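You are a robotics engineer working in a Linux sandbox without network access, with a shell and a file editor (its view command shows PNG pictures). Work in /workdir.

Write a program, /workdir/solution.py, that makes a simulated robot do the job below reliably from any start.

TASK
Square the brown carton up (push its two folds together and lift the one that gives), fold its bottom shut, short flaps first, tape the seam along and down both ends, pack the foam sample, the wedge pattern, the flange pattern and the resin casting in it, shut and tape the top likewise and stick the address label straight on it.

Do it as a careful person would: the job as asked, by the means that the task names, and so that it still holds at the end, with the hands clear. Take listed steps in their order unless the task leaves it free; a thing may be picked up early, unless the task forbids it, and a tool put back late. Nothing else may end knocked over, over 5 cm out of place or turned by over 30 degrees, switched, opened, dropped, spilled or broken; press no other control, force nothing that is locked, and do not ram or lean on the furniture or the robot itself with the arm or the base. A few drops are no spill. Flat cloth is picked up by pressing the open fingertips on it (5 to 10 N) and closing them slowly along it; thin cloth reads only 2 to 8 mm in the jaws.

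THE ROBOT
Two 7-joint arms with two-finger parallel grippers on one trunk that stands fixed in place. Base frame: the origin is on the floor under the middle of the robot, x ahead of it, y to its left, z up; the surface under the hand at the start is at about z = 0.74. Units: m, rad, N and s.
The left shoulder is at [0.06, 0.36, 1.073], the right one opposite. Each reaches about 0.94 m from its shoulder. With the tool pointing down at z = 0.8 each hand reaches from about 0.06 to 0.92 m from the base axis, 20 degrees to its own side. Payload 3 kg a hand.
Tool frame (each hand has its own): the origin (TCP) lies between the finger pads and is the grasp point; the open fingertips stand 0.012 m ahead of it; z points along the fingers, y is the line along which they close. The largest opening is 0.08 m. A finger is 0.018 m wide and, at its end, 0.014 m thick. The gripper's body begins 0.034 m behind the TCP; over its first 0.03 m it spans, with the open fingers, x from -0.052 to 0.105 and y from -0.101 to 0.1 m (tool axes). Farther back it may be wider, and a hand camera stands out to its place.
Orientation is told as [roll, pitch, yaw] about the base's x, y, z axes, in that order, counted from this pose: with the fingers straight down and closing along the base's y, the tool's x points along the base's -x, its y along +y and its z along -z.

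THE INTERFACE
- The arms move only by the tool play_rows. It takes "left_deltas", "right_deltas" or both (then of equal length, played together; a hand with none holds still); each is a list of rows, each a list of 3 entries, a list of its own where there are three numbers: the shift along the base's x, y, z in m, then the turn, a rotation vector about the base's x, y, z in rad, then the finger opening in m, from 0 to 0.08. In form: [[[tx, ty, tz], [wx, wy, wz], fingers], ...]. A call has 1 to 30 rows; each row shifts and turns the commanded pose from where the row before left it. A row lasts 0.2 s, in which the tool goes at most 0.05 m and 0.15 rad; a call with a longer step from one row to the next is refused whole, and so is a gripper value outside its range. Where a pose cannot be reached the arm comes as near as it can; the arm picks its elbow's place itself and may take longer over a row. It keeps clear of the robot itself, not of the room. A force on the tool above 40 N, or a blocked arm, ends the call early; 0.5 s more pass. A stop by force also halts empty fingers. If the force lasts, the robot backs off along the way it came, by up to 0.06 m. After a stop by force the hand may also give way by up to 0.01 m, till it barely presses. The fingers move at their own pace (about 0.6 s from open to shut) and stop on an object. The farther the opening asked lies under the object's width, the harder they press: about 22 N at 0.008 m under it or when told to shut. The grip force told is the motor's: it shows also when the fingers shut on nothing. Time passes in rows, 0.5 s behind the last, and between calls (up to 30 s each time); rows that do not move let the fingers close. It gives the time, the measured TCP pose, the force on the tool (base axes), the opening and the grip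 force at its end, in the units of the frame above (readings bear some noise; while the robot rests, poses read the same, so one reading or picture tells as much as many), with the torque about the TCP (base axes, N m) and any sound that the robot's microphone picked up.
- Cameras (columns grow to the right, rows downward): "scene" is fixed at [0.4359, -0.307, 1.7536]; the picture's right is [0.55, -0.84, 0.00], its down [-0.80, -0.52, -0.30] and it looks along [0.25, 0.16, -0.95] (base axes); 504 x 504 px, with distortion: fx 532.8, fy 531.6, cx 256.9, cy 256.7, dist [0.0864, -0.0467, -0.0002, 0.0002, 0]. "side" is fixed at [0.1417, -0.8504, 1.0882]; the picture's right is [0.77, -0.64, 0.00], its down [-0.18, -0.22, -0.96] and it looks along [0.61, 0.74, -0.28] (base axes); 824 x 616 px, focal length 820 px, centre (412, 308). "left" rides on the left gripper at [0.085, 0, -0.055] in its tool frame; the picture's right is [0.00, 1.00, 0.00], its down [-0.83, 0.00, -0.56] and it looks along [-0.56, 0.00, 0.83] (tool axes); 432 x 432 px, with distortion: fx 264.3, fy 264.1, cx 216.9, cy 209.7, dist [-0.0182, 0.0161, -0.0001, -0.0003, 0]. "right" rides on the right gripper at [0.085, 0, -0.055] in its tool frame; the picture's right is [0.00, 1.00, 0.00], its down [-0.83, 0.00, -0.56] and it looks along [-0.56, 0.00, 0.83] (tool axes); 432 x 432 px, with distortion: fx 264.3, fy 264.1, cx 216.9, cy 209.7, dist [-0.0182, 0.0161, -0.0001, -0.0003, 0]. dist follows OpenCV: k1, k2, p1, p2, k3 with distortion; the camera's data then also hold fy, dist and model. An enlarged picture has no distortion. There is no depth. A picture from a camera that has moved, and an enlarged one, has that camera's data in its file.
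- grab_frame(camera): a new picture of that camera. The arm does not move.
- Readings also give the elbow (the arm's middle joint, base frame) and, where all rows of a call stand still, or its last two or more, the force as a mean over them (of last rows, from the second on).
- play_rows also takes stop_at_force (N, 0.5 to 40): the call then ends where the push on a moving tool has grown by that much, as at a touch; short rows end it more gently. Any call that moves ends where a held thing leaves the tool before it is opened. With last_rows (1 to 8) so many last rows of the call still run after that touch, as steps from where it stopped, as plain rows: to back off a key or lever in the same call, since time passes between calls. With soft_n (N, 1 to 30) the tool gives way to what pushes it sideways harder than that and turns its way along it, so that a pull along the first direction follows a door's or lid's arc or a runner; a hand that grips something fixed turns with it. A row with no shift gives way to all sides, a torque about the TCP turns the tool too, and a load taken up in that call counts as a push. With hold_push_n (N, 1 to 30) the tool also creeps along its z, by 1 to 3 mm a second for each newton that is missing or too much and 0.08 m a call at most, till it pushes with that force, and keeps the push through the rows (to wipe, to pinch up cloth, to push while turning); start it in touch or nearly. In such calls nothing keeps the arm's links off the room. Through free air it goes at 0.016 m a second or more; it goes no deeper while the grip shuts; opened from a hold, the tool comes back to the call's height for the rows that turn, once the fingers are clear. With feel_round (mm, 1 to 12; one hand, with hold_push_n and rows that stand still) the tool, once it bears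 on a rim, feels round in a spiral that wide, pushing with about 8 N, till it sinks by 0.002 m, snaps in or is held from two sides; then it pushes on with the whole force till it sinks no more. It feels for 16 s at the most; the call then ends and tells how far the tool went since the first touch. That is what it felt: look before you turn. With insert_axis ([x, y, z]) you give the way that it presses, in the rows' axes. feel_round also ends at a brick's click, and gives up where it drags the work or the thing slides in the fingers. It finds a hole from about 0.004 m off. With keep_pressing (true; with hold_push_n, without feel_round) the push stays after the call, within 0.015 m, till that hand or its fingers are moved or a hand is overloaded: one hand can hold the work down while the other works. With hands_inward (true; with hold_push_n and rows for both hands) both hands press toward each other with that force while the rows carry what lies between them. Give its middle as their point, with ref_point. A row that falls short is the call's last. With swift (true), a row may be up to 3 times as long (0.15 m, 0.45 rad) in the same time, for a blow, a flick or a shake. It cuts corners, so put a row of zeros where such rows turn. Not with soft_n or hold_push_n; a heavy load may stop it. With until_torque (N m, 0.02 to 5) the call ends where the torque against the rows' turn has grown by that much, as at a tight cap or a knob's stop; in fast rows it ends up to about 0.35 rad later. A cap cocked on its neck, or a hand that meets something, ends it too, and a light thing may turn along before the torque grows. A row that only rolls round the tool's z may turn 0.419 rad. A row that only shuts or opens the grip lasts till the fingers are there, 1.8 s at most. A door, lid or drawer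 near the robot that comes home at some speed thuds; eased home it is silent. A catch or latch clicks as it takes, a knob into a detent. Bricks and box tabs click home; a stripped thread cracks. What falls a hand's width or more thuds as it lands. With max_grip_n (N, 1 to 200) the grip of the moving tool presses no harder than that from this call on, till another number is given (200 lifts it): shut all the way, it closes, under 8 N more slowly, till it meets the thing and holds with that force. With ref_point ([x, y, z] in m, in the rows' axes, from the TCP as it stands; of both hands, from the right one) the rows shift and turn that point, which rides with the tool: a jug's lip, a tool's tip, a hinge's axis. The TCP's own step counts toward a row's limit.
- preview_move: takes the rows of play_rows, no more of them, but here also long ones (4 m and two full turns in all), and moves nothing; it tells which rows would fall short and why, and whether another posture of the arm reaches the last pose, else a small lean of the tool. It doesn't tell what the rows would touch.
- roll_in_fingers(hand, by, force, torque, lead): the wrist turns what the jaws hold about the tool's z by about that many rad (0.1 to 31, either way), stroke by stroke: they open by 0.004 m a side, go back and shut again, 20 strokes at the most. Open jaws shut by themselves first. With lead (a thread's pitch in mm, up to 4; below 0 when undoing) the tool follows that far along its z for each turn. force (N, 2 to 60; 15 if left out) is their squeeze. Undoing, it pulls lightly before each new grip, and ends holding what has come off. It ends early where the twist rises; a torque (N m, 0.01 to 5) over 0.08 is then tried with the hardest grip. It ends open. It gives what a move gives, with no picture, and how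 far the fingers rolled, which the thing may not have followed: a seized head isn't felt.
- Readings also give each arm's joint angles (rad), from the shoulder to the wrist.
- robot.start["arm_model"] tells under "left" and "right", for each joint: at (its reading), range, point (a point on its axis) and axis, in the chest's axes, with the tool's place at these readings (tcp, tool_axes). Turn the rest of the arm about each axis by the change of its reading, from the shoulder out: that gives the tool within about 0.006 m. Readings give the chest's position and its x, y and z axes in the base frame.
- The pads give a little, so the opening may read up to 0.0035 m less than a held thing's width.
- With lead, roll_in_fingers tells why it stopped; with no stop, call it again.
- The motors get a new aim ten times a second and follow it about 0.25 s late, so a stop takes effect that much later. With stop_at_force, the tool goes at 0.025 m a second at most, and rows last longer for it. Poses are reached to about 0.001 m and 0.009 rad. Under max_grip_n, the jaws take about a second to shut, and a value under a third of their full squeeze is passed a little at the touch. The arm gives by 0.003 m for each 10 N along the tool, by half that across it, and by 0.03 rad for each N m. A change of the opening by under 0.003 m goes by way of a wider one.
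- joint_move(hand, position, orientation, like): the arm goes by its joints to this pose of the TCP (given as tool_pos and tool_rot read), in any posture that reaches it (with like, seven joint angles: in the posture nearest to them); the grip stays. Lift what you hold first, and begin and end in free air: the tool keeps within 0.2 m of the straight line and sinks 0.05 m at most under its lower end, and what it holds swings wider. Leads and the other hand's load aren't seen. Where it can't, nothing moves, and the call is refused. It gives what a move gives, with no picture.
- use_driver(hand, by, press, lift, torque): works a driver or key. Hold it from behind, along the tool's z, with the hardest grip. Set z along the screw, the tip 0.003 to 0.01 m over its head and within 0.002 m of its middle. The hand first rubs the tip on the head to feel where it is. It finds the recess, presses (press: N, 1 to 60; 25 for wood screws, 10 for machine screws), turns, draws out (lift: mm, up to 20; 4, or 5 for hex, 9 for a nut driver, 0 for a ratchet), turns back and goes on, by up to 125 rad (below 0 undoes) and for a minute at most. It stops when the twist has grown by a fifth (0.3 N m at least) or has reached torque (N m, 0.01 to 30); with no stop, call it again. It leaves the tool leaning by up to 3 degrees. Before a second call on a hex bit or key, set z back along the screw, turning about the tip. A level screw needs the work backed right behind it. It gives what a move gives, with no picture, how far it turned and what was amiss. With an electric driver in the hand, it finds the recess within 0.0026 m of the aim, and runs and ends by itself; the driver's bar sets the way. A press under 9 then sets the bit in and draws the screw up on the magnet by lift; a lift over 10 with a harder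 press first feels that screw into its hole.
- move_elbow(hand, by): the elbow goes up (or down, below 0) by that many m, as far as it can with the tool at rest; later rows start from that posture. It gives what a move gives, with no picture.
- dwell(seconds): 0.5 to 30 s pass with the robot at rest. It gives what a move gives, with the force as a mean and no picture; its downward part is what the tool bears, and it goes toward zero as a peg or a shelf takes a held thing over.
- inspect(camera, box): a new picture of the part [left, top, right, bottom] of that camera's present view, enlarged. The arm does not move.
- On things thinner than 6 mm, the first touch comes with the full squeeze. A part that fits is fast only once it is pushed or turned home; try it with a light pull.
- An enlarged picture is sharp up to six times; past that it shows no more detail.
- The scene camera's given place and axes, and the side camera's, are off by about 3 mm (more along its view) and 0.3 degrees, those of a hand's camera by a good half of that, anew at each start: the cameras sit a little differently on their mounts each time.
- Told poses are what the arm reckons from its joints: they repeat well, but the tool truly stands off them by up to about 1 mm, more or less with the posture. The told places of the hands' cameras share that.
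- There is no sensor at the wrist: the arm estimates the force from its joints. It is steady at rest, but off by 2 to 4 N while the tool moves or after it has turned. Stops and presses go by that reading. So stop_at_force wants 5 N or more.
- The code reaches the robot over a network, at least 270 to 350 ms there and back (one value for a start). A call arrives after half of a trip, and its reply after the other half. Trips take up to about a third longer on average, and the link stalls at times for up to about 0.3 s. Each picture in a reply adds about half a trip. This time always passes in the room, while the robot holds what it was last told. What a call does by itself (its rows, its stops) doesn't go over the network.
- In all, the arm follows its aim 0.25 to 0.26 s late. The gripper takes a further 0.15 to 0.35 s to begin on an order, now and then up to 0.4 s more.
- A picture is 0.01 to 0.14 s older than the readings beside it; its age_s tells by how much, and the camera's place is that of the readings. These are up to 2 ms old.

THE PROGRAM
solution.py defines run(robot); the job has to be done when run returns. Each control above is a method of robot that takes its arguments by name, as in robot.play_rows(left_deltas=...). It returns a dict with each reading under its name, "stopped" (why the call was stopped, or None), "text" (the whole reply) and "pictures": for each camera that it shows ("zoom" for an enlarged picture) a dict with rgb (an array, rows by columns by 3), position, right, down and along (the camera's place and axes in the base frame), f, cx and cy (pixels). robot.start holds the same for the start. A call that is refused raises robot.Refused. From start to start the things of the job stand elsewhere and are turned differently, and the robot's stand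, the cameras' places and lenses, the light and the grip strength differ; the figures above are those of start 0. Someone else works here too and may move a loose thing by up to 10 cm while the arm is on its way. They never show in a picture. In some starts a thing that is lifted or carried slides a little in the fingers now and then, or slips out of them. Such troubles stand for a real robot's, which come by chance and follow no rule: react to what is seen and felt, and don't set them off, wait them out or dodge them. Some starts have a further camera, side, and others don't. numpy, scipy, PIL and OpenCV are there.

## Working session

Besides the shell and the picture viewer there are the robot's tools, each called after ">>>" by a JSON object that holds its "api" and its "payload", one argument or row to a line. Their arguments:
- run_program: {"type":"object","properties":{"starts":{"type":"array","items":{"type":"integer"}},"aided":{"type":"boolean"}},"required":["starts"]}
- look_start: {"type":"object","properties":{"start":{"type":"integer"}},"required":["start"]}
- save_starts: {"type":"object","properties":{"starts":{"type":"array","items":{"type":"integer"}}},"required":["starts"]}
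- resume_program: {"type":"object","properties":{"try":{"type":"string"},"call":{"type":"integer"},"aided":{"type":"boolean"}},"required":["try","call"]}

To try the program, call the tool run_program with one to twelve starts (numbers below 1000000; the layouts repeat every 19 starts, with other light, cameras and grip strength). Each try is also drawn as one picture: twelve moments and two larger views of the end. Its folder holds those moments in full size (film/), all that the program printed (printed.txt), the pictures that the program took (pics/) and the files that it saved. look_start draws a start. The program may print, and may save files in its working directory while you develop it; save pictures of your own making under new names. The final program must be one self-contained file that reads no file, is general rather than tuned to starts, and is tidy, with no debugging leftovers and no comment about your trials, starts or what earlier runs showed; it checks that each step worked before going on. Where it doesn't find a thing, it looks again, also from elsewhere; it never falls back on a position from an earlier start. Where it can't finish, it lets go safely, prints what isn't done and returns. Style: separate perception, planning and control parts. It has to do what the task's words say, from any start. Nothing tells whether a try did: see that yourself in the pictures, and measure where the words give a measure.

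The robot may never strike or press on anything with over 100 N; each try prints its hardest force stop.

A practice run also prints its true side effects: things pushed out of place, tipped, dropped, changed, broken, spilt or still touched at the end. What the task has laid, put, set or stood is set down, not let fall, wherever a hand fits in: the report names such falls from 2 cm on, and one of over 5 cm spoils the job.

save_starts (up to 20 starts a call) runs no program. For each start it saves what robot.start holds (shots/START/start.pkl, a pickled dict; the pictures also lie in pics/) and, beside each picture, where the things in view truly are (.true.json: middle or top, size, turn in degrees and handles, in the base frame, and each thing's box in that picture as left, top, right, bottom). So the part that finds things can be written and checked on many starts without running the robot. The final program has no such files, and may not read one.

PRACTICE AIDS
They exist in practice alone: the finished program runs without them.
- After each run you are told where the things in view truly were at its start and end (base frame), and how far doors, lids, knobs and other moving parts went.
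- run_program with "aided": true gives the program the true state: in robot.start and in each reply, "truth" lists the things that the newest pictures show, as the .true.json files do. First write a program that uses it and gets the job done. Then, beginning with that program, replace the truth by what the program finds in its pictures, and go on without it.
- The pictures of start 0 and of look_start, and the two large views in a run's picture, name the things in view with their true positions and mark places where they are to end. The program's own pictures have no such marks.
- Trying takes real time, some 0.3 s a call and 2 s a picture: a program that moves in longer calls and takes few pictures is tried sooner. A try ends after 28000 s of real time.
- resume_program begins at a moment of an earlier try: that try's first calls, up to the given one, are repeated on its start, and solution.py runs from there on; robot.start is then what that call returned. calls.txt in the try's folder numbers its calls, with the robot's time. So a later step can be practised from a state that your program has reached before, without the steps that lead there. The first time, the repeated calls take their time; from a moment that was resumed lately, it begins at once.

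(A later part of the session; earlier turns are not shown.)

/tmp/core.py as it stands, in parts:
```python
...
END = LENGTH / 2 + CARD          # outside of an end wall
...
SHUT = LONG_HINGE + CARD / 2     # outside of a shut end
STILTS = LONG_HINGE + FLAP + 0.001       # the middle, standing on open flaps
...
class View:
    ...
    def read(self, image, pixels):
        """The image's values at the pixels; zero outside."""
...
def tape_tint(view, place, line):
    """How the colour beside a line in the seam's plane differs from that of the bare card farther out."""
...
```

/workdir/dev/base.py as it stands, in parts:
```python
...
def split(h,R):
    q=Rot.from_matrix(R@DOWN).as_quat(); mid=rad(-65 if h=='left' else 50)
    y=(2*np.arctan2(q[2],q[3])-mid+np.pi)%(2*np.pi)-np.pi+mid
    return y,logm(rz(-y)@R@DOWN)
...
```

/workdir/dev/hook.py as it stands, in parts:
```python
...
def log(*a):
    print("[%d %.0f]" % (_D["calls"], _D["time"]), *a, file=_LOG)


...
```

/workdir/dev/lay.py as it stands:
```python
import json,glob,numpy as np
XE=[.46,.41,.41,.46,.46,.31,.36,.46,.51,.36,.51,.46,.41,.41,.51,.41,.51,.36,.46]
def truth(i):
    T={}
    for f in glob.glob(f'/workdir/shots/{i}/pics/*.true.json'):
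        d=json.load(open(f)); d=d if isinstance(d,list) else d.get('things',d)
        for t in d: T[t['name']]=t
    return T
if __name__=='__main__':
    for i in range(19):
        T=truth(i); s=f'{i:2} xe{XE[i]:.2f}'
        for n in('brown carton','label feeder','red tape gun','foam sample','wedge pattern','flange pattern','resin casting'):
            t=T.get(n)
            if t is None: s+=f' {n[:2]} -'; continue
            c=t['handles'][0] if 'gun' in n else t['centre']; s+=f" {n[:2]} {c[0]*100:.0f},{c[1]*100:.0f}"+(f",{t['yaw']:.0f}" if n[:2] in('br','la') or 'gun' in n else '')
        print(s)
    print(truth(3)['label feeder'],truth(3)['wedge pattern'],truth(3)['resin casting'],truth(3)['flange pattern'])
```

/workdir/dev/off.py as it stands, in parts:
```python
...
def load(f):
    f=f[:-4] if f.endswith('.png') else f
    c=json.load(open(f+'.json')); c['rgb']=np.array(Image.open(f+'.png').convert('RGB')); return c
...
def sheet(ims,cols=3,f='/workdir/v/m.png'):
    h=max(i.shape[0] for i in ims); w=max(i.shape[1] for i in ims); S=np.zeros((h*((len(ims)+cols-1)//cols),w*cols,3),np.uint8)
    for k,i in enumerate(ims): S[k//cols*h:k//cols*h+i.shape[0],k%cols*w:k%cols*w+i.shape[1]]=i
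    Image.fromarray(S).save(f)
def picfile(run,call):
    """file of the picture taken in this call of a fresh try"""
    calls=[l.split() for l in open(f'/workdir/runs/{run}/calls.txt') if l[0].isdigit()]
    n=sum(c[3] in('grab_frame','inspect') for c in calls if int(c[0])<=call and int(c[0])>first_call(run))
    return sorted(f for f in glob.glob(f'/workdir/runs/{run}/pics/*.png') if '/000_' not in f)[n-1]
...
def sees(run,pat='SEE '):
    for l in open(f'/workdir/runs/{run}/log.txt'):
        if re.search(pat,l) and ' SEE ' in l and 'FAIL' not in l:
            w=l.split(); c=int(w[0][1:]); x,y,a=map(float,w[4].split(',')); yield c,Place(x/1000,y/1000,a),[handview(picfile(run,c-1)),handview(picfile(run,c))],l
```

```bash
cd /workdir && L=runs/045_start9/log.txt; f(){ cut -c1-${1:-240} | sed 's/   */ /; s/ cpu.*//'; }; grep -B9 -m1 TROUBLE $L | f; echo ...; grep -A14 "STEP 7" $L | grep -v back_off | f 330; echo ...; grep -A24 "STEP 13" $L | tail -17 | f 200; ls runs/045_start9/pics | grep side | tr '\n' ' '
```

```text
[82 219] FIND_GUN 506,-690,9.9 d1.3,-1.4,-0.1
[83 221] tape/take_gun 4  r544,-683,850 F-2,-2,1 w80 q0.1,0.5,-0.7,2.1,0.5,0.7,-1.1
[85 226] tape/take_gun 12  r563,-680,768 F-0,-1,1 w22 q-0.0,0.7,-0.5,2.0,0.6,0.6,-1.2
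[86 226] HANDLE_SEEN 1.6 2,-1 true slip 0.0 handle at 59,0,-1
[87 228] tape/take_gun 7  r563,-680,869 F-3,-1,-4 w22 q0.1,0.5,-0.7,2.0,0.5,0.7,-1.1
[88 235] tape/lay_tape 30  r488,-380,1079 F-2,-2,-1 w22 q0.3,-0.5,-0.1,2.9,-1.9,1.1,-0.5
[89 237] MOVED tape/lay_tape 561,-123,-107.0 -> 567,-95,-107.0
[89 237] tape/lay_tape 4  r476,-365,1084 F-4,-0,1 w0 q0.3,-0.6,-0.2,3.0,-2.6,0.9,-0.3
[90 237] HANDLE_SEEN None true slip 64.0 handle at -260,274,-24
[90 237] TROUBLE the tape gun is not in the hand
...
[212 572] STEP 7 open the top wide
[213 575] flare/see_flaps/see_carton/travel 2  l405,-102,1101 F-3,-1,-1 w80 q1.4,0.0,-0.5,2.0,0.0,1.0,-0.1 r360,-403,1102 F-1,1,-0 w80 q-0.9,-1.0,0.6,2.7,0.6,1.4,-1.5
[215 575] SEE flare/see_flaps 500,-270,-98.3 stage 0 [2. 2. 1. 2.] score 0.91 d-1.0,-1.0,-1.3 h50 a90 [0. 0. 0. 1.]
[216 586] flare/see_flaps 30  r457,-174,905 F-1,-1,-1 w3 q2.0,-0.6,-1.6,2.5,-0.8,0.8,-0.3 SHORT right row 25: the arm would meet the other arm; short by 0.01 m and 0.017 rad)
[217 587] flare/see_flaps 16  r457,-174,905 F-1,-0,-1 w3 q2.0,-0.6,-1.6,2.5,-0.8,0.8,-0.3 SHORT right row 1: the arm would meet the other arm; short by 0.021 m and 0.017 rad)
[217 587] TROUBLE a pose is out of reach
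[226 603] MOVED flare/see_flaps/see_carton/travel 536,-191,-103.0 -> 469,-329,-120.0
[226 603] flare/see_flaps/see_carton/travel 9  l405,-103,1100 F-2,-2,-2 w80 q1.4,0.0,-0.4,2.0,0.0,1.0,-0.1 r362,-403,1102 F-1,-0,-2 w79 q0.9,-1.3,-0.8,2.7,-0.7,1.5,-0.2  thud
[229 606] flare/see_flaps/see_carton/travel 3  l405,-103,1151 F-2,-2,-4 w80 q1.3,-0.0,-0.4,1.9,0.0,1.1,-0.1 r360,-404,1150 F1,-0,-2 w79 q0.9,-1.3,-0.7,2.6,-0.6,1.6,-0.2
...
[377 965] HANDLE_SEEN 2.4 2,-1 true slip -0.1 handle at 59,-0,0
[378 968] tape/take_gun 7  r562,-681,869 F1,1,-5 w22 q-0.7,0.4,0.1,2.0,-0.1,0.7,-0.7
[379 975] tape/lay_tape 30  r514,-402,1012 F0,-0,1 w28 q-0.7,-0.4,0.8,2.7,-1.6,0.7,-0.5  thud STOP stopped in row 30 (right hand): the force on the tool passed its limit at 40 N (the readings are fr
[379 975] TROUBLE stopped in row 30 (right hand): the force on the tool passed its limit at 40 N (the readings are from after the stop); the commanded pose is now the measured one
[382 977] let_go/back_off 4  l501,57,1131 F-1,-1,-2 w80 q1.2,-0.1,-0.6,2.1,-0.0,1.1,-0.6
[383 979] let_go/back_off 4  r501,-384,1032 F-1,0,3 w28 q-0.6,-0.5,0.8,2.7,-1.5,0.7,-0.6
[384 982] let_go/back_off 12  l501,57,1190 F-0,-1,-2 w80 q1.2,-0.2,-0.6,1.9,-0.0,1.3,-0.6
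[385 986] let_go/back_off 12  r501,-384,1092 F-2,1,0 w28 q-0.5,-0.6,0.7,2.7,-1.3,0.7,-0.8
[386 988] let_go/travel 10  l453,120,1168 F-2,-4,-0 w80 q1.1,-0.2,-0.5,2.0,0.0,1.6,0.6
[387 994] let_go/return_gun 26  r580,-499,1031 F-1,-0,-1 w28 q-0.5,0.0,0.3,2.2,-0.0,1.0,-1.8
[388 998] let_go/return_gun 14  r563,-679,870 F1,0,0 w28 q-0.6,0.4,0.0,2.0,-0.0,0.7,-0.7
[389 998] HANDLE_SEEN None true slip -3.8 handle at 18,372,110
[390 1000] let_go/back_off 4  l453,120,1198 F-3,-2,-1 w80 q1.1,-0.2,-0.5,1.9,0.1,1.7,0.6
[391 1002] let_go/back_off 4  r563,-678,900 F1,-1,-1 w28 q-0.6,0.4,0.0,2.0,-0.0,0.7,-0.7
[392 1005] let_go/back_off 12  l453,121,1257 F-3,-2,-1 w80 q1.1,-0.2,-0.5,1.7,0.1,1.8,0.6
[393 1008] let_go/back_off 12  r564,-678,1070 F0,1,-1 w28 q-0.6,0.1,0.0,1.9,-0.0,1.1,-0.7
[394 1012] tape/taped/see_shut_carton/see_carton/travel 13  l501,57,1101 F-1,-1,0 w80 q1.1,-0.1,-0.5,2.1,-0.0,1.0,-0.6 r411,-232,1101 F1,-1,-1 w80 q-0.1,-0.7,0.4,2.6,0.3,1.1,-0.5
000_side.json 000_side.png 118_side.json 118_side.png 182_side.json 182_side.png 230_side.json 230_side.png 260_side.json 260_side.png 278_side.json 278_side.png 322_side.json 322_side.png 346_side.json 346_side.png 430_side.json 430_side.png 458_side.json 458_side.png 486_side.json 486_side.png 515_side.json 515_side.png 
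```

```bash
cd /workdir && python3 - <<'E'
exec(open('dev/off.py').read())
import os
r='045_start9'
def pic(n,c,w=432): 
    f=glob.glob(f'runs/{r}/pics/{n}_{c}.png')[0]; im=load(f)['rgb']; return cv2.resize(im,(w,int(w*im.shape[0]/im.shape[1])),interpolation=cv2.INTER_AREA)
ims=[pic(118,'side',480),pic(430,'side',480),pic(458,'side',480)]
ims+=[cv2.resize(load(picfile('045_start5',c))['rgb'][60:330,80:440],(480,360)) for c in (97,106)]
ims+=[load(picfile(r,389))['rgb'][:360]]
sheet(ims,3)
E
grep -n "left the tool\|heard" runs/045_start9/calls.txt | head -3
```

```text
(no output)
```

View /workdir/v/m.png

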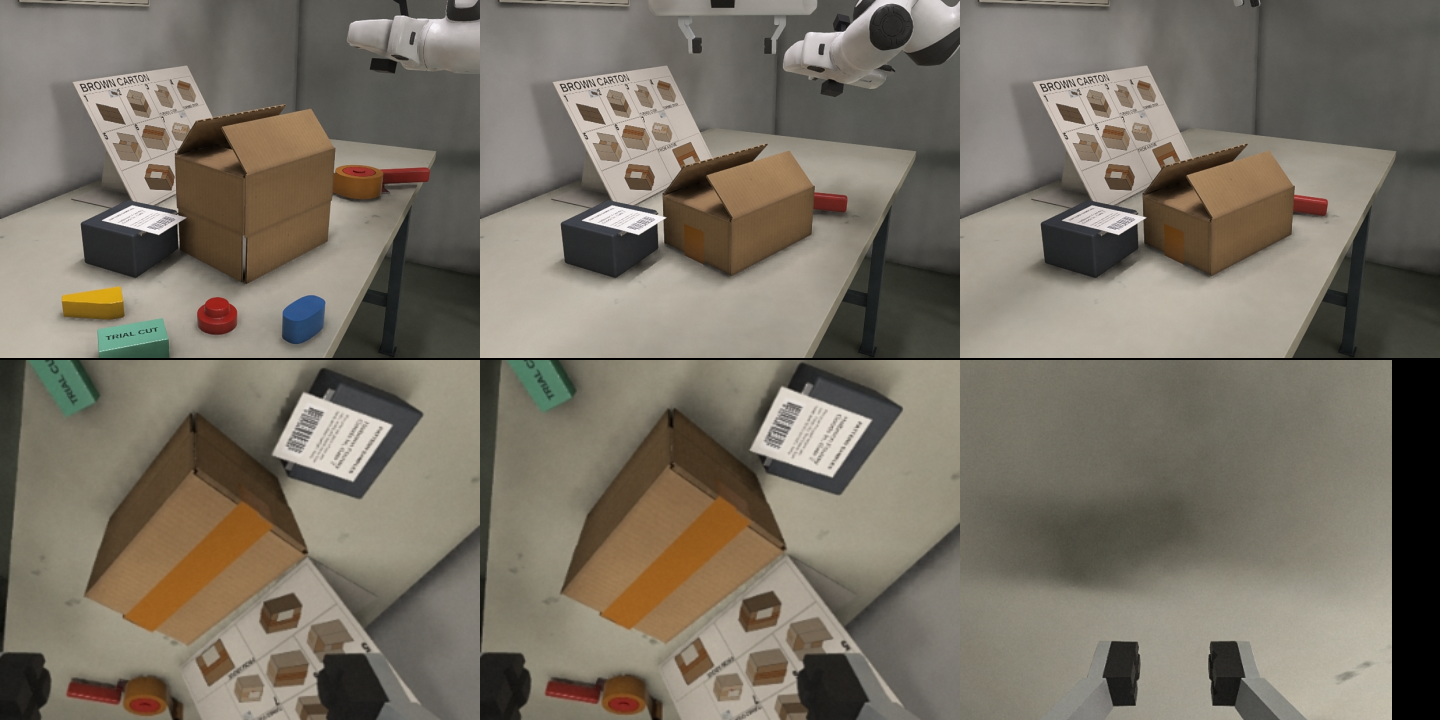

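```bash
cd /workdir && grep -E "FIND_GUN" runs/045_start9/log.txt | sed -n 2,9p | cut -c1-70; python3 - <<'E'
exec(open('dev/off.py').read())
r='045_start9'
cs=[int(l.split()[0][1:]) for l in open(f'runs/{r}/log.txt') if 'FIND_GUN None' in l and int(l.split()[0][1:])>390][:3]
ims=[load(picfile(r,c))['rgb'] for c in (cs[0],cs[1],cs[2])]
sheet(ims,3)
for r,cs in (('045_start5',(98,107)),('045_start2',(171,180)),('045_start9',(189,198)),('045_start10',(100,109,143)),('045_start4',(97,141))):
  for c,p,V,l in sees(r):
    if c in cs:
      for v,side in zip(V,(-1,1)):
        t=tape_tint(v,p,np.array([(side*END,0,STILTS+SHUT-d) for d in np.arange(.008,.07,.008)])); print(r[4:],c,side,np.round(np.linalg.norm(t,axis=-1).min(0),2),np.round(t[:,:3].mean((0,1)),2))
E
```

```text
[82 219] FIND_GUN 506,-690,9.9 d1.3,-1.4,-0.1 cpu0.1
[105 268] FIND_GUN None - cpu0.1
[107 272] FIND_GUN 400,-548,-144.4 d11.6,6.4,178.6 cpu0.8
[109 274] FIND_GUN 400,-547,-144.4 d12.0,6.5,178.6 cpu0.8
[113 292] FIND_GUN 436,-639,76.1 d-0.8,1.9,0.1 cpu0.1
[115 298] FIND_GUN 438,-640,75.7 d1.3,0.8,-0.3 cpu0.1
[160 425] FIND_GUN 505,-690,9.6 d1.8,-1.2,-0.4 cpu0.1
[373 957] FIND_GUN 505,-691,9.7 d1.0,-0.5,-0.3 cpu0.1
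start5 98 -1 [0.22 0.23 0.28 0.2  0.06 0.02 0.02 0.01] [0.19 0.13 0.14]
start5 98 1 [0.4  0.51 0.48 0.5  0.59 0.52 0.39 0.05] [0.28 0.26 0.33]
start5 107 -1 [0.28 0.25 0.32 0.24 0.09 0.02 0.03 0.02] [0.22 0.16 0.18]
start5 107 1 [0.36 0.47 0.44 0.46 0.52 0.49 0.33 0.06] [0.26 0.23 0.3 ]
start2 171 -1 [0.2  0.23 0.22 0.22 0.25 0.24 0.13 0.07] [0.19 0.11 0.11]
start2 171 1 [0.36 0.6  0.58 0.6  0.64 0.62 0.45 0.17] [0.29 0.27 0.38]
start2 180 -1 [0.22 0.27 0.24 0.29 0.29 0.28 0.16 0.05] [0.2  0.12 0.13]
start2 180 1 [0.35 0.56 0.57 0.57 0.63 0.59 0.46 0.17] [0.28 0.26 0.36]
start9 189 -1 [0.27 0.21 0.2  0.22 0.18 0.17 0.1  0.03] [0.2  0.13 0.16]
start9 189 1 [0.53 0.53 0.49 0.53 0.58 0.51 0.38 0.08] [0.29 0.27 0.39]
start9 198 -1 [0.29 0.21 0.19 0.21 0.26 0.2  0.11 0.05] [0.21 0.15 0.2 ]
start9 198 1 [0.51 0.52 0.47 0.48 0.57 0.49 0.4  0.07] [0.28 0.26 0.37]
start10 100 -1 [0.02 0.01 0.01 0.01 0.01 0.01 0.01 0.02] [-0.   -0.   -0.01]
start10 100 1 [0.44 0.79 0.64 0.62 0.76 0.72 0.61 0.28] [0.37 0.37 0.49]
start10 109 -1 [0.11 0.02 0.03 0.03 0.03 0.01 0.02 0.02] [0.03 0.03 0.02]
start10 109 1 [0.6  0.69 0.63 0.68 0.74 0.7  0.45 0.12] [0.35 0.35 0.48]
start10 143 -1 [0.39 0.56 0.57 0.48 0.54 0.57 0.5  0.35] [0.34 0.3  0.31]
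start10 143 1 [0.63 0.72 0.67 0.7  0.73 0.67 0.47 0.1 ] [0.37 0.37 0.51]
start4 97 -1 [0.06 0.04 0.03 0.01 0.02 0.04 0.02 0.01] [0.02 0.03 0.02]
start4 97 1 [0.02 0.01 0.03 0.03 0.01 0.02 0.02 0.02] [0.02 0.02 0.01]
start4 141 -1 [0.45 0.45 0.51 0.44 0.18 0.02 0.01 0.02] [0.3  0.28 0.36]
start4 141 1 [0.69 0.69 0.66 0.7  0.7  0.62 0.36 0.06] [0.34 0.35 0.51]
```

View /workdir/v/m.png

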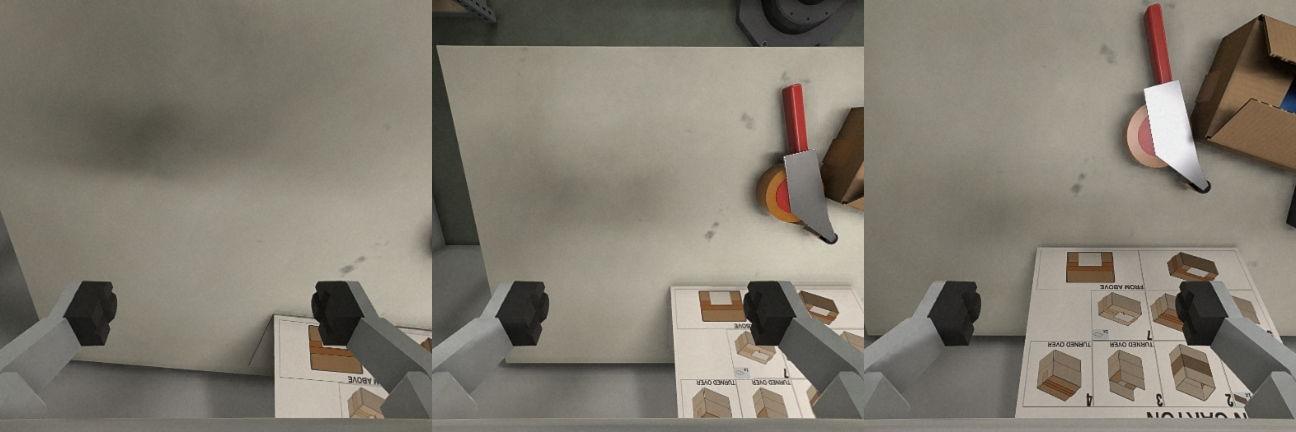

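```bash
cd /workdir; wc -l src/*; cat src/1_geometry.py src/2_perception.py
```

```text
   325 src/1_geometry.py
   233 src/2_perception.py
   221 src/2b_finders.py
   462 src/3_planning.py
   214 src/3b_layout.py
   161 src/4_control.py
   570 src/5_job.py
  2186 total
"""Square up, tape, pack and label a folding carton with two arms.

The parts are geometry, perception, planning, control and the job itself.
Lengths are in metres and angles in degrees.  The carton's own frame lies on
the table under its middle, with x along the seam to the robot's right and y
away from the robot.
"""
import functools
import itertools
import re
from typing import NamedTuple, Optional

import cv2
import numpy as np
from scipy.spatial import cKDTree
from scipy.spatial.transform import Rotation

# ======================================================================
# Geometry: helpers and the shapes of the things
# ======================================================================

X, Y, Z = np.eye(3)
DOWN = np.diag([-1.0, 1.0, -1.0])
HANDS = ("left", "right")
TABLE = 0.74

CARD = 0.0035                    # thickness of the board
LENGTH, WIDTH, FLAP = 0.22, 0.16, 0.08
END = LENGTH / 2 + CARD          # outside of an end wall
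SIDE = WIDTH / 2 + CARD          # outside of a long wall
SHORT_HINGE, LONG_HINGE = 0.044, 0.048   # from the middle of the walls
SHUT = LONG_HINGE + CARD / 2     # outside of a shut end
STILTS = LONG_HINGE + FLAP + 0.001       # the middle, standing on open flaps
FLOOR = 0.008                    # inside floor over the table
FLAT_MIDDLE = 0.08               # middle of the flat carton from its front wall's
OPEN, CLOSED = (0, 0, 0, 0), (90, 90, 90, 90)   # left, right, near, far flap
LABEL_LENGTH, LABEL_WIDTH, FEEDER_HEIGHT = 0.114, 0.076, 0.075


class Trouble(Exception):
    """A step did not go as planned."""


def vec(*values):
    return np.array(values, float)


def unit(v):
    return np.asarray(v, float) / np.linalg.norm(v)


def sin(angle):
    return np.sin(np.radians(angle))


def cos(angle):
    return np.cos(np.radians(angle))


def wrap(angle, period=360):
    return (angle + period / 2) % period - period / 2


def heading(angle):
    return vec(cos(angle), sin(angle), 0)


def bearing(v):
    return np.degrees(np.arctan2(v[1], v[0]))


def spin(axis, angle):
    """Rotation about a unit axis."""
    cross = np.cross(np.eye(3), axis)
    return np.eye(3) + sin(angle) * cross + (1 - cos(angle)) * cross @ cross


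def rotation_vector(matrix):
    return Rotation.from_matrix(matrix).as_rotvec()


def frame(z, x):
    """Tool orientation with the fingers along z and the camera toward x."""
    z = unit(z)
    x = unit(x - z * (x @ z))
    return np.column_stack([x, np.cross(z, x), z])


class Place(NamedTuple):
    """A position and direction on the table."""
    x: float
    y: float
    yaw: float

    @property
    def origin(self):
        return vec(self.x, self.y, TABLE)

    @property
    def axes(self):
        c, s = cos(self.yaw), sin(self.yaw)
        return np.array([[c, -s, 0], [s, c, 0], [0, 0, 1]])

    def to_base(self, points):
        return np.asarray(points) @ self.axes.T + self.origin

    def to_local(self, points):
        return (np.asarray(points) - self.origin) @ self.axes

    def moved(self, dx, dy, turn=0.0):
        return Place(self.x + dx, self.y + dy, wrap(self.yaw + turn))

    def toward(self, other, share):
        return self.moved(share * (other.x - self.x), share * (other.y - self.y),
                          share * wrap(other.yaw - self.yaw))

    def distance(self, other):
        return np.hypot(self.x - other.x, self.y - other.y)

    def near(self, other, distance, angle):
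        return self.distance(other) < distance and abs(wrap(self.yaw - other.yaw)) < angle


class Pose(NamedTuple):
    """A tool pose, with the finger opening and the least number of rows to reach it."""
    p: np.ndarray
    R: np.ndarray
    grip: Optional[float] = None
    rows: int = 1

    def shifted(self, offset):
        return self._replace(p=self.p + offset)

    def up(self, height):
        return self.shifted(Z * height)

    def jaws(self, grip):
        return self._replace(grip=grip)

    def slow(self, rows):
        return self._replace(rows=rows)

    def at(self, place):
        """This pose, given in a place's frame, in the base frame."""
        return self._replace(p=place.to_base(self.p), R=place.axes @ self.R)

    def carry(self, points):
        return np.asarray(points) @ self.R.T + self.p

    def holding(self, hold):
        """The tool pose that puts a thing here; hold is the thing's pose in the tool frame."""
        R = self.R @ hold.R.T
        return self._replace(p=self.p - R @ hold.p, R=R)


class Box(NamedTuple):
    """An obstacle that rises from the table."""
    place: Place
    lo: np.ndarray
    hi: np.ndarray

    @staticmethod
    def about(place, parts):
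        points = np.vstack(parts)
        return Box(place, vec(*points.min(0)[:2], -1), points.max(0))

    def gap(self, points):
        """The distance to the nearest of the points; below 0 where one lies inside."""
        local = self.place.to_local(points)
        beyond = np.maximum(self.lo - local, local - self.hi)
        return (np.linalg.norm(np.maximum(beyond, 0), axis=1) + np.minimum(beyond.max(1), 0)).min()


class Table(NamedTuple):
    front: float
    left: float
    board: Place                 # the foot of the instruction board, facing away from the robot


def block(lo, hi):
    return np.array(list(itertools.product(*zip(lo, hi))), float)


def prism(outline, bottom, top):
    return np.array([(x, y, z) for z in (bottom, top) for x, y in outline])


def oval(rx, ry, power=2.0, centre=(0, 0), corners=20):
    angles = np.arange(corners) * 360 / corners
    shape = [np.sign(v) * np.abs(v) ** (2 / power) for v in (cos(angles), sin(angles))]
    return np.column_stack(shape) * (rx, ry) + centre


def slab(corner, *edges):
    return corner + block((0, 0, 0), (1, 1, 1)) @ np.array(edges)


def carton_panels(angle, lower, upper):
    """The twelve panels, with the tube along y and the front wall's inside at z = 0.

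    The walls are opened to the angle; lower and upper hold the flaps' folds.
    """
    rise = X * cos(angle) + Z * sin(angle)
    out = X * sin(angle) - Z * cos(angle)
    corner = -X * LENGTH / 2
    walls = [(corner, rise * WIDTH, -out, SHORT_HINGE),
             (-corner, rise * WIDTH, out, SHORT_HINGE),
             (corner, X * LENGTH, -Z, LONG_HINGE),
             (corner + rise * WIDTH, X * LENGTH, Z, LONG_HINGE)]
    panels = []
    for index, (start, span, outward, hinge) in enumerate(walls):
        panels.append(slab(start - Y * hinge, span, Y * 2 * hinge, outward * CARD))
        slot = unit(span) * 0.003
        for end, fold in ((-Y, lower[index]), (Y, upper[index])):
            along = end * cos(fold) - outward * sin(fold)
            face = (outward * cos(fold) + end * sin(fold)) * CARD
            root = start + slot + end * hinge + (outward * CARD - face) / 2
            panels.append(slab(root, span - 2 * slot, along * FLAP, face))
    return panels


def lying_carton(angle, near=OPEN):
    return [p + Z * CARD for p in carton_panels(angle, near, OPEN)]


def standing_carton(middle, upper):
    """The squared carton on its open flaps (middle STILTS) or on its shut bottom (SHUT)."""
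    lower = OPEN if middle == STILTS else CLOSED
    return [p[:, [0, 2, 1]] + vec(0, -WIDTH / 2, middle)
            for p in carton_panels(90, lower, upper)]


def hand_parts(opening):
    """The gripper in its tool frame; the first four parts are the fingers."""
    half = opening / 2
    finger = [block((-0.009, half, -0.010), (0.009, half + 0.014, 0.012)),
              block((-0.010, half + 0.003, -0.034), (0.010, half + 0.026, -0.010))]
    return finger + [part * (1, -1, 1) for part in finger] + [
        block((-0.026, -0.101, -0.100), (0.026, 0.101, -0.034)),
        block((0.070, -0.018, -0.080), (0.108, 0.018, -0.045)),
        block((-0.055, -0.020, -0.080), (-0.030, 0.020, -0.040)),
        block((-0.050, -0.050, -0.270), (0.050, 0.050, -0.100))]


class Item(NamedTuple):
    """A thing to pack, as it rests on the table."""
    colour: str
    parts: list
    grip_at: float = 0.0         # along its length
    slack: float = 0.0           # how far from there it may also be held
    grip_width: float = 0.0      # where it is not the whole width
    round: bool = False

    @property
    def lo(self):
        return np.vstack(self.parts).min(0)

    @property
    def hi(self):
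        return np.vstack(self.parts).max(0)

    @property
    def width(self):
        return self.grip_width or self.hi[1] - self.lo[1]

    def tumbled(self, axis, angle):
        parts = [part @ spin(axis, angle).T for part in self.parts]
        lo, hi = np.vstack(parts).min(0), np.vstack(parts).max(0)
        base = vec(*(lo + hi)[:2] / 2, lo[2])
        return Item(self.colour, [part - base for part in parts])

    def postures(self):
        """The ways it may lie after a fall, the usual one first."""
        return [self] + [self.tumbled(X, angle) for angle in (180, 90, -90)]


ITEMS = {
    "foam sample": Item("green", [block((-0.04, -0.0225, 0), (0.04, 0.0225, 0.03))], 0.0, 0.022),
    "wedge pattern": Item("yellow", [prism([(-0.04, -0.021), (0.04, -0.021), (0.04, -0.007),
                                            (-0.02, 0.021), (-0.04, 0.021)], 0, 0.026)], -0.012, 0.008),
    "flange pattern": Item("red", [prism(oval(0.027, 0.027), 0, 0.017),
                                   prism(oval(0.016, 0.016), 0.017, 0.03)], 0.0, 0.0, 0.033, True),
    "resin casting": Item("blue", [prism(oval(0.034, 0.018, 2.8), 0, 0.034)], 0.0, 0.008),
}

def on_board(*points):
    """Points on the instruction board, given to the right of its middle and up from its foot."""
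    return np.array([(up * sin(30), -right, up * cos(30)) for right, up in points])


BOARD_HALF_WIDTH, BOARD_HEIGHT = 0.21, 0.3
DRAWINGS = [on_board((0.054, 0.01), (0.147, 0.01), (0.147, 0.08), (0.054, 0.08)),
            on_board((-0.12, 0.088), (-0.055, 0.062), (-0.055, 0.035), (-0.085, 0.011), (-0.149, 0.039), (-0.149, 0.065)),
            on_board((-0.098, 0.155), (-0.067, 0.175), (-0.005, 0.148), (-0.007, 0.122), (-0.035, 0.1), (-0.097, 0.13)),
            on_board((0.117, 0.252), (0.15, 0.266), (0.184, 0.25), (0.183, 0.215), (0.153, 0.197), (0.118, 0.217))]

# The tape gun on its side, with x along the handle toward the roller.
GUN_AXIS = 0.029                 # height of its middle plane
GUN_GRIP = 0.058
GUN_HANDLE = block((-0.058, -0.0105, GUN_AXIS - 0.016), (0.069, 0.0105, GUN_AXIS + 0.016))
GUN_ROLL = prism(oval(0.054, 0.054, centre=(0.130, 0.027), corners=28), 0.005, 0.053)
GUN_ROLLER = vec(0.2355, -0.034, GUN_AXIS)
GUN_BLADE = vec(0.2245, -0.009, GUN_AXIS)
GUN_NOSE = block((0.17, -0.047, 0.004), (0.248, -0.005, 0.054))
GUN_PARTS = [GUN_HANDLE, GUN_ROLL, GUN_NOSE]
ROLLER_RADIUS = 0.012


def gun_hold(slip=0.0, along=0.0, deeper=0.0, across=0.0):
    """The gun's pose in the tool frame, turned and shifted from the planned grip."""
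    R = spin(Y, -slip) @ DOWN
    return Pose(vec(-along, across, deeper) - R @ vec(GUN_GRIP, 0, GUN_AXIS), R)


# The label with x along its length, away from its free end, and the feeder under it.
LABEL = block((-LABEL_LENGTH / 2, -LABEL_WIDTH / 2, -0.0001),
              (LABEL_LENGTH / 2, LABEL_WIDTH / 2, 0.0001))
FEEDER = block((-0.034, -0.06, 0), (0.084, 0.06, FEEDER_HEIGHT))
LABEL_GRIP = 0.053               # from its middle


def label_hold(droop=12.0, turn=0.0, along=0.0, across=0.0):
    """The label's pose in the tool frame, when held by its free end."""
    R = np.column_stack([Z, X, Y]) @ spin(Z, turn) @ spin(Y, droop)
    return Pose(R @ vec(LABEL_GRIP + along, across, 0), R)


# ======================================================================
# Perception: colours, outlines and model fitting
# ======================================================================

# Hue, its tolerance and the least strength, against the table as white.
COLOURS = {"card": (34, 14, 0.18), "tape": (37, 12, 0.57), "gun": (17, 32, 0.52),
           "red": (0, 17, 0.30), "yellow": (54, 11, 0.36), "green": (172, 22, 0.17),
           "blue": (-146, 22, 0.30)}
NEAR = 0.3                       # in pictures from nearer than this, more pixels of error are allowed


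def ramp(value, width):
    return np.clip(0.5 + value / width, 0, 1).astype(np.float32)


class View:
    """One picture with its camera."""

    def __init__(self, picture, white=None):
        self.position = np.array(picture["position"], float)
        self.axes = np.array([picture[key] for key in ("right", "down", "along")], float)
        self.focal = vec(picture["f"], picture.get("fy", picture["f"]))
        self.centre = vec(picture["cx"], picture["cy"]) - 0.5
        self.radial = picture.get("dist", (0, 0))[:2]
        self.rgb = cv2.GaussianBlur(np.asarray(picture["rgb"], np.float32), (0, 0), 0.6)
        self.clear = np.ones(self.rgb.shape[:2], np.float32)
        self.white = self.table_colour() if white is None else white
        self.maps = {}

    def project(self, points):
        local = (np.asarray(points) - self.position) @ self.axes.T
        flat = np.clip(local[..., :2] / np.maximum(local[..., 2:], 1e-3), -9, 9)
        square = np.minimum((flat ** 2).sum(-1, keepdims=True), 1.4)
        return self.centre + self.focal * flat * (
            1 + self.radial[0] * square + self.radial[1] * square ** 2)

    def read(self, image, pixels):
        """The image's values at the pixels; zero outside."""
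        pixels = np.asarray(pixels, np.float32)
        flat = pixels.reshape(-1, 2)
        padded = np.zeros((len(flat) // 1024 * 1024 + 1024, 2), np.float32)
        padded[:len(flat)] = flat
        values = cv2.remap(image, padded.reshape(-1, 1024, 2), None, cv2.INTER_LINEAR)
        values = values.reshape(len(padded), -1)[:len(flat)]
        return values.reshape(pixels.shape[:-1] + image.shape[2:])

    def hide(self, parts, margin=3):
        """Leave out of account what these parts cover."""
        for part in parts:
            if ((part - self.position) @ self.axes[2]).min() < 0.01:
                continue
            hull = cv2.convexHull(np.round(self.project(part)).astype(np.int32))
            cv2.fillConvexPoly(self.clear, hull, 0)
            cv2.polylines(self.clear, [hull], True, 0, 2 * margin)

    def table_colour(self):
        """The colour of the bright, least tinted ground in front of the robot."""
        ground = np.mgrid[0.3:0.9:0.01, -0.7:0.3:0.01, TABLE:TABLE + 0.5].reshape(3, -1).T
        colours = self.read(self.rgb, self.project(ground))
        colours = colours[colours.min(1) > 15]
        if len(colours) < 100:
            colours = self.rgb.reshape(-1, 3) + 1
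        colours = colours[colours.sum(1) >= np.percentile(colours.sum(1), 40)]
        warmth = np.log(colours[:, 0] / colours[:, 2])
        return np.median(colours[warmth < np.percentile(warmth, 15) + 0.2], axis=0)

    def map(self, name):
        """Each pixel's hue, strength of colour or light."""
        if not self.maps:
            level = self.rgb / self.white
            red, green, blue = np.moveaxis(np.log(level + 0.04), -1, 0)
            a, b = red - (green + blue) / 2, (green - blue) * 0.866
            self.maps = {"hue": np.degrees(np.arctan2(b, a)).astype(np.float32),
                         "strength": np.hypot(a, b).astype(np.float32),
                         "light": level.mean(-1).astype(np.float32)}
        return self.maps[name]

    def likeness(self, colour):
        """For each pixel, from 0 to 1, how much it looks like the named colour."""
        if colour not in self.maps:
            hue, strength, light = (self.map(name) for name in ("hue", "strength", "light"))
            if colour == "pale":
                self.maps[colour] = ramp(light - 0.58, 0.2) * ramp(0.22 - strength, 0.1)
            elif colour == "dark":
                self.maps[colour] = ramp(0.55 - light, 0.2) * ramp(0.45 - strength, 0.1)
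            else:
                middle, tolerance, least = COLOURS[colour]
                self.maps[colour] = (ramp(tolerance - np.abs(wrap(hue - middle)), tolerance / 2)
                                     * ramp(strength - least, least) * ramp(light - 0.07, 0.06))
        return self.maps[colour]

    def find_edges(self, colour, pixels, normals, reach):
        """How far along each normal the colour ends, and whether it does."""
        steps = np.arange(-reach - 3, reach + 3.01, 0.5)
        lines = pixels[:, None] + normals[:, None] * steps[:, None]
        profile = self.read(self.likeness(colour), lines) * 1.0
        usable = self.read(self.clear, lines) > 0.99
        total = np.cumsum(profile, axis=1)
        middle = np.arange(6, len(steps) - 6)
        fall = (total[:, middle - 1] - total[:, middle - 6]
                - total[:, middle + 5] + total[:, middle]) / 5
        fall *= usable[:, middle - 5] & usable[:, middle + 5]
        best = (fall * (1 - 0.35 * np.abs(steps[middle]) / reach)).argmax(1)
        rows = np.arange(len(pixels))
        window = self.read(self.rgb, lines[rows[:, None], middle[best, None] + np.arange(-5, 6)])
        change = np.einsum("nkc,nc->nk", np.diff(window, axis=1), window[:, -1] - window[:, 0])
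        weight = np.maximum(change, 0) ** 2 + 1e-6
        fine = weight @ (np.arange(-4.5, 5) / 2) / weight.sum(1)
        return steps[middle[best]] + fine, fall[rows, best] > 0.35


def outline(view, parts, spacing=5.0):
    """Points on the visible outline of convex parts: two corners, a share and a normal each."""
    pixels = view.project(np.vstack(parts))
    starts = np.cumsum([0] + [len(part) for part in parts])
    hulls, found = [], []
    for start, stop in zip(starts, starts[1:]):
        ring = start + cv2.convexHull(pixels[start:stop].astype(np.float32),
                                      returnPoints=False).ravel()
        edges = pixels[np.roll(ring, -1)] - pixels[ring]
        lengths = np.linalg.norm(edges, axis=1) + 1e-9
        normals = np.column_stack([edges[:, 1], -edges[:, 0]]) / lengths[:, None]
        hulls.append((normals, (normals * pixels[ring]).sum(1)))
        marks = np.arange(spacing / 2, min(lengths.sum(), 4000), spacing)
        ends = np.cumsum(lengths)
        edge = np.searchsorted(ends, marks)
        found.append((ring[edge], np.roll(ring, -1)[edge],
                      1 - (ends[edge] - marks) / lengths[edge], normals[edge]))
    first, second, share, normals = (np.concatenate(column) for column in zip(*found))
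    spots = pixels[first] + share[:, None] * (pixels[second] - pixels[first])
    keep = ((view.read(view.clear, spots + 3 * normals) > 0.99)
            & (view.read(view.clear, spots - 3 * normals) > 0.99))
    for planes, offsets in hulls:
        for gap in (0.7, 3.0):
            keep &= ((spots + gap * normals) @ planes.T - offsets).max(1) > 0
    return first[keep], second[keep], share[keep, None], normals[keep]


class Fit(NamedTuple):
    values: np.ndarray
    score: float                 # share of the visible outline that was matched
    count: int                   # number of visible outline points


def fit(views, colour, model, guess, spread, reaches=(14, 9, 6, 4, 3, 3), spacing=5.0):
    """Move a model, a function from values to convex parts, onto the colour's outline."""
    guess, spread = np.array(guess, float), np.array(spread, float)
    values, score, count = guess, 0.0, 0
    for reach in reaches:
        parts = model(values)
        clouds = np.array([np.vstack(parts)] + [np.vstack(model(values + step))
                                                for step in np.diag(spread * 0.01)])
        slopes, errors, count = [], [], 0
        for view in views:
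            zoom = np.clip(NEAR / np.linalg.norm(clouds[0].mean(0) - view.position), 1, 2.5)
            first, second, share, normals = outline(view, parts, spacing * zoom)
            if not len(first):
                continue
            pixels = view.project(clouds)
            spots = pixels[:, first] + share * (pixels[:, second] - pixels[:, first])
            offsets, seen = view.find_edges(colour, spots[0], normals, round(reach * zoom))
            slopes.append((((spots[1:] - spots[0]) * normals).sum(-1).T / 0.01)[seen] / zoom)
            errors.append(offsets[seen] / zoom)
            count += len(first)
        if sum(map(len, errors)) < 6:
            return Fit(values, 0.0, count)
        slopes, errors = np.vstack(slopes), np.concatenate(errors)
        step = np.zeros(len(values))
        for width in (reach, reach / 2, reach / 3, reach / 4):
            weighted = slopes.T / (1 + ((errors - slopes @ step) / width) ** 2)
            step = np.linalg.solve(weighted @ slopes + 4 * np.eye(len(step)),
                                   weighted @ errors - 4 * (values - guess) / spread)
        values = values + step * spread
        score = np.sum(np.abs(errors - slopes @ step) < max(1.6, spacing / 2)) / count
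    return Fit(values, score, count)


def placed(parts):
    """The model of rigid parts standing at (x, y, yaw)."""
    return lambda values: [Place(*values[:3]).to_base(part) for part in parts]


def evidence(views, colour, points):
    """From -1 to 1, whether the views show the colour at the points; 0 where unseen."""
    total, weight = 0.0, 0.0
    for view in views:
        pixels = view.project(points)
        clear = view.read(view.clear, pixels)
        total = total + clear * (2 * view.read(view.likeness(colour), pixels) - 1)
        weight = weight + clear
    return total / np.maximum(weight, 1)


def inner_points(parts, count):
    """Points spread through the parts, out to their corners."""
    rng = np.random.default_rng(0)
    sizes = vec(*[np.prod(np.sort(np.ptp(part, axis=0))[1:]) for part in parts])
    return np.vstack([rng.dirichlet(np.full(len(part), 1.6 / len(part)), share) @ part
                      for part, share in zip(parts, np.ceil(count * sizes / sizes.sum()).astype(int))])


def search(views, marks, area, yaws, step, keep=3):
    """The most likely places in the area (x0, x1, y0, y1) for points of given colours."""
    grid = np.mgrid[area[0]:area[1]:step, area[2]:area[3]:step, TABLE:TABLE + 0.5].reshape(3, -1).T
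    total = sum(len(points) for _, points in marks)
    found = []
    for yaw in yaws:
        turned = [(colour, points @ spin(Z, yaw).T) for colour, points in marks]
        colour, points = turned[0]
        sample = points[::max(1, len(points) // 8)]
        spots = grid[evidence(views, colour, grid[:, None] + sample).mean(1) > -0.2]
        if len(spots):
            scores = sum(evidence(views, colour, spots[:, None] + points).sum(1)
                         for colour, points in turned) / total
            found += [(scores[i], Place(*spots[i, :2], yaw)) for i in np.argsort(-scores)[:40]]
    best = []
    for score, place in sorted(found, reverse=True):
        if len(best) < keep and score > 0.1 and not any(place.near(other, 0.04, 40) for other in best):
            best.append(place)
    return best


def around(place, reach):
    return place.x - reach, place.x + reach, place.y - reach, place.y + reach


def best_fit(views, colour, model, guesses, spread, least, **options):
    """The best of the fits from several guesses, or None where none is good."""
    fits = [fit(views, colour, model, guess, spread, **options) for guess in guesses]
    fits = [f for f in fits if f.score >= least and f.count >= 12]
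    return max(fits, key=lambda f: f.score, default=None)
```

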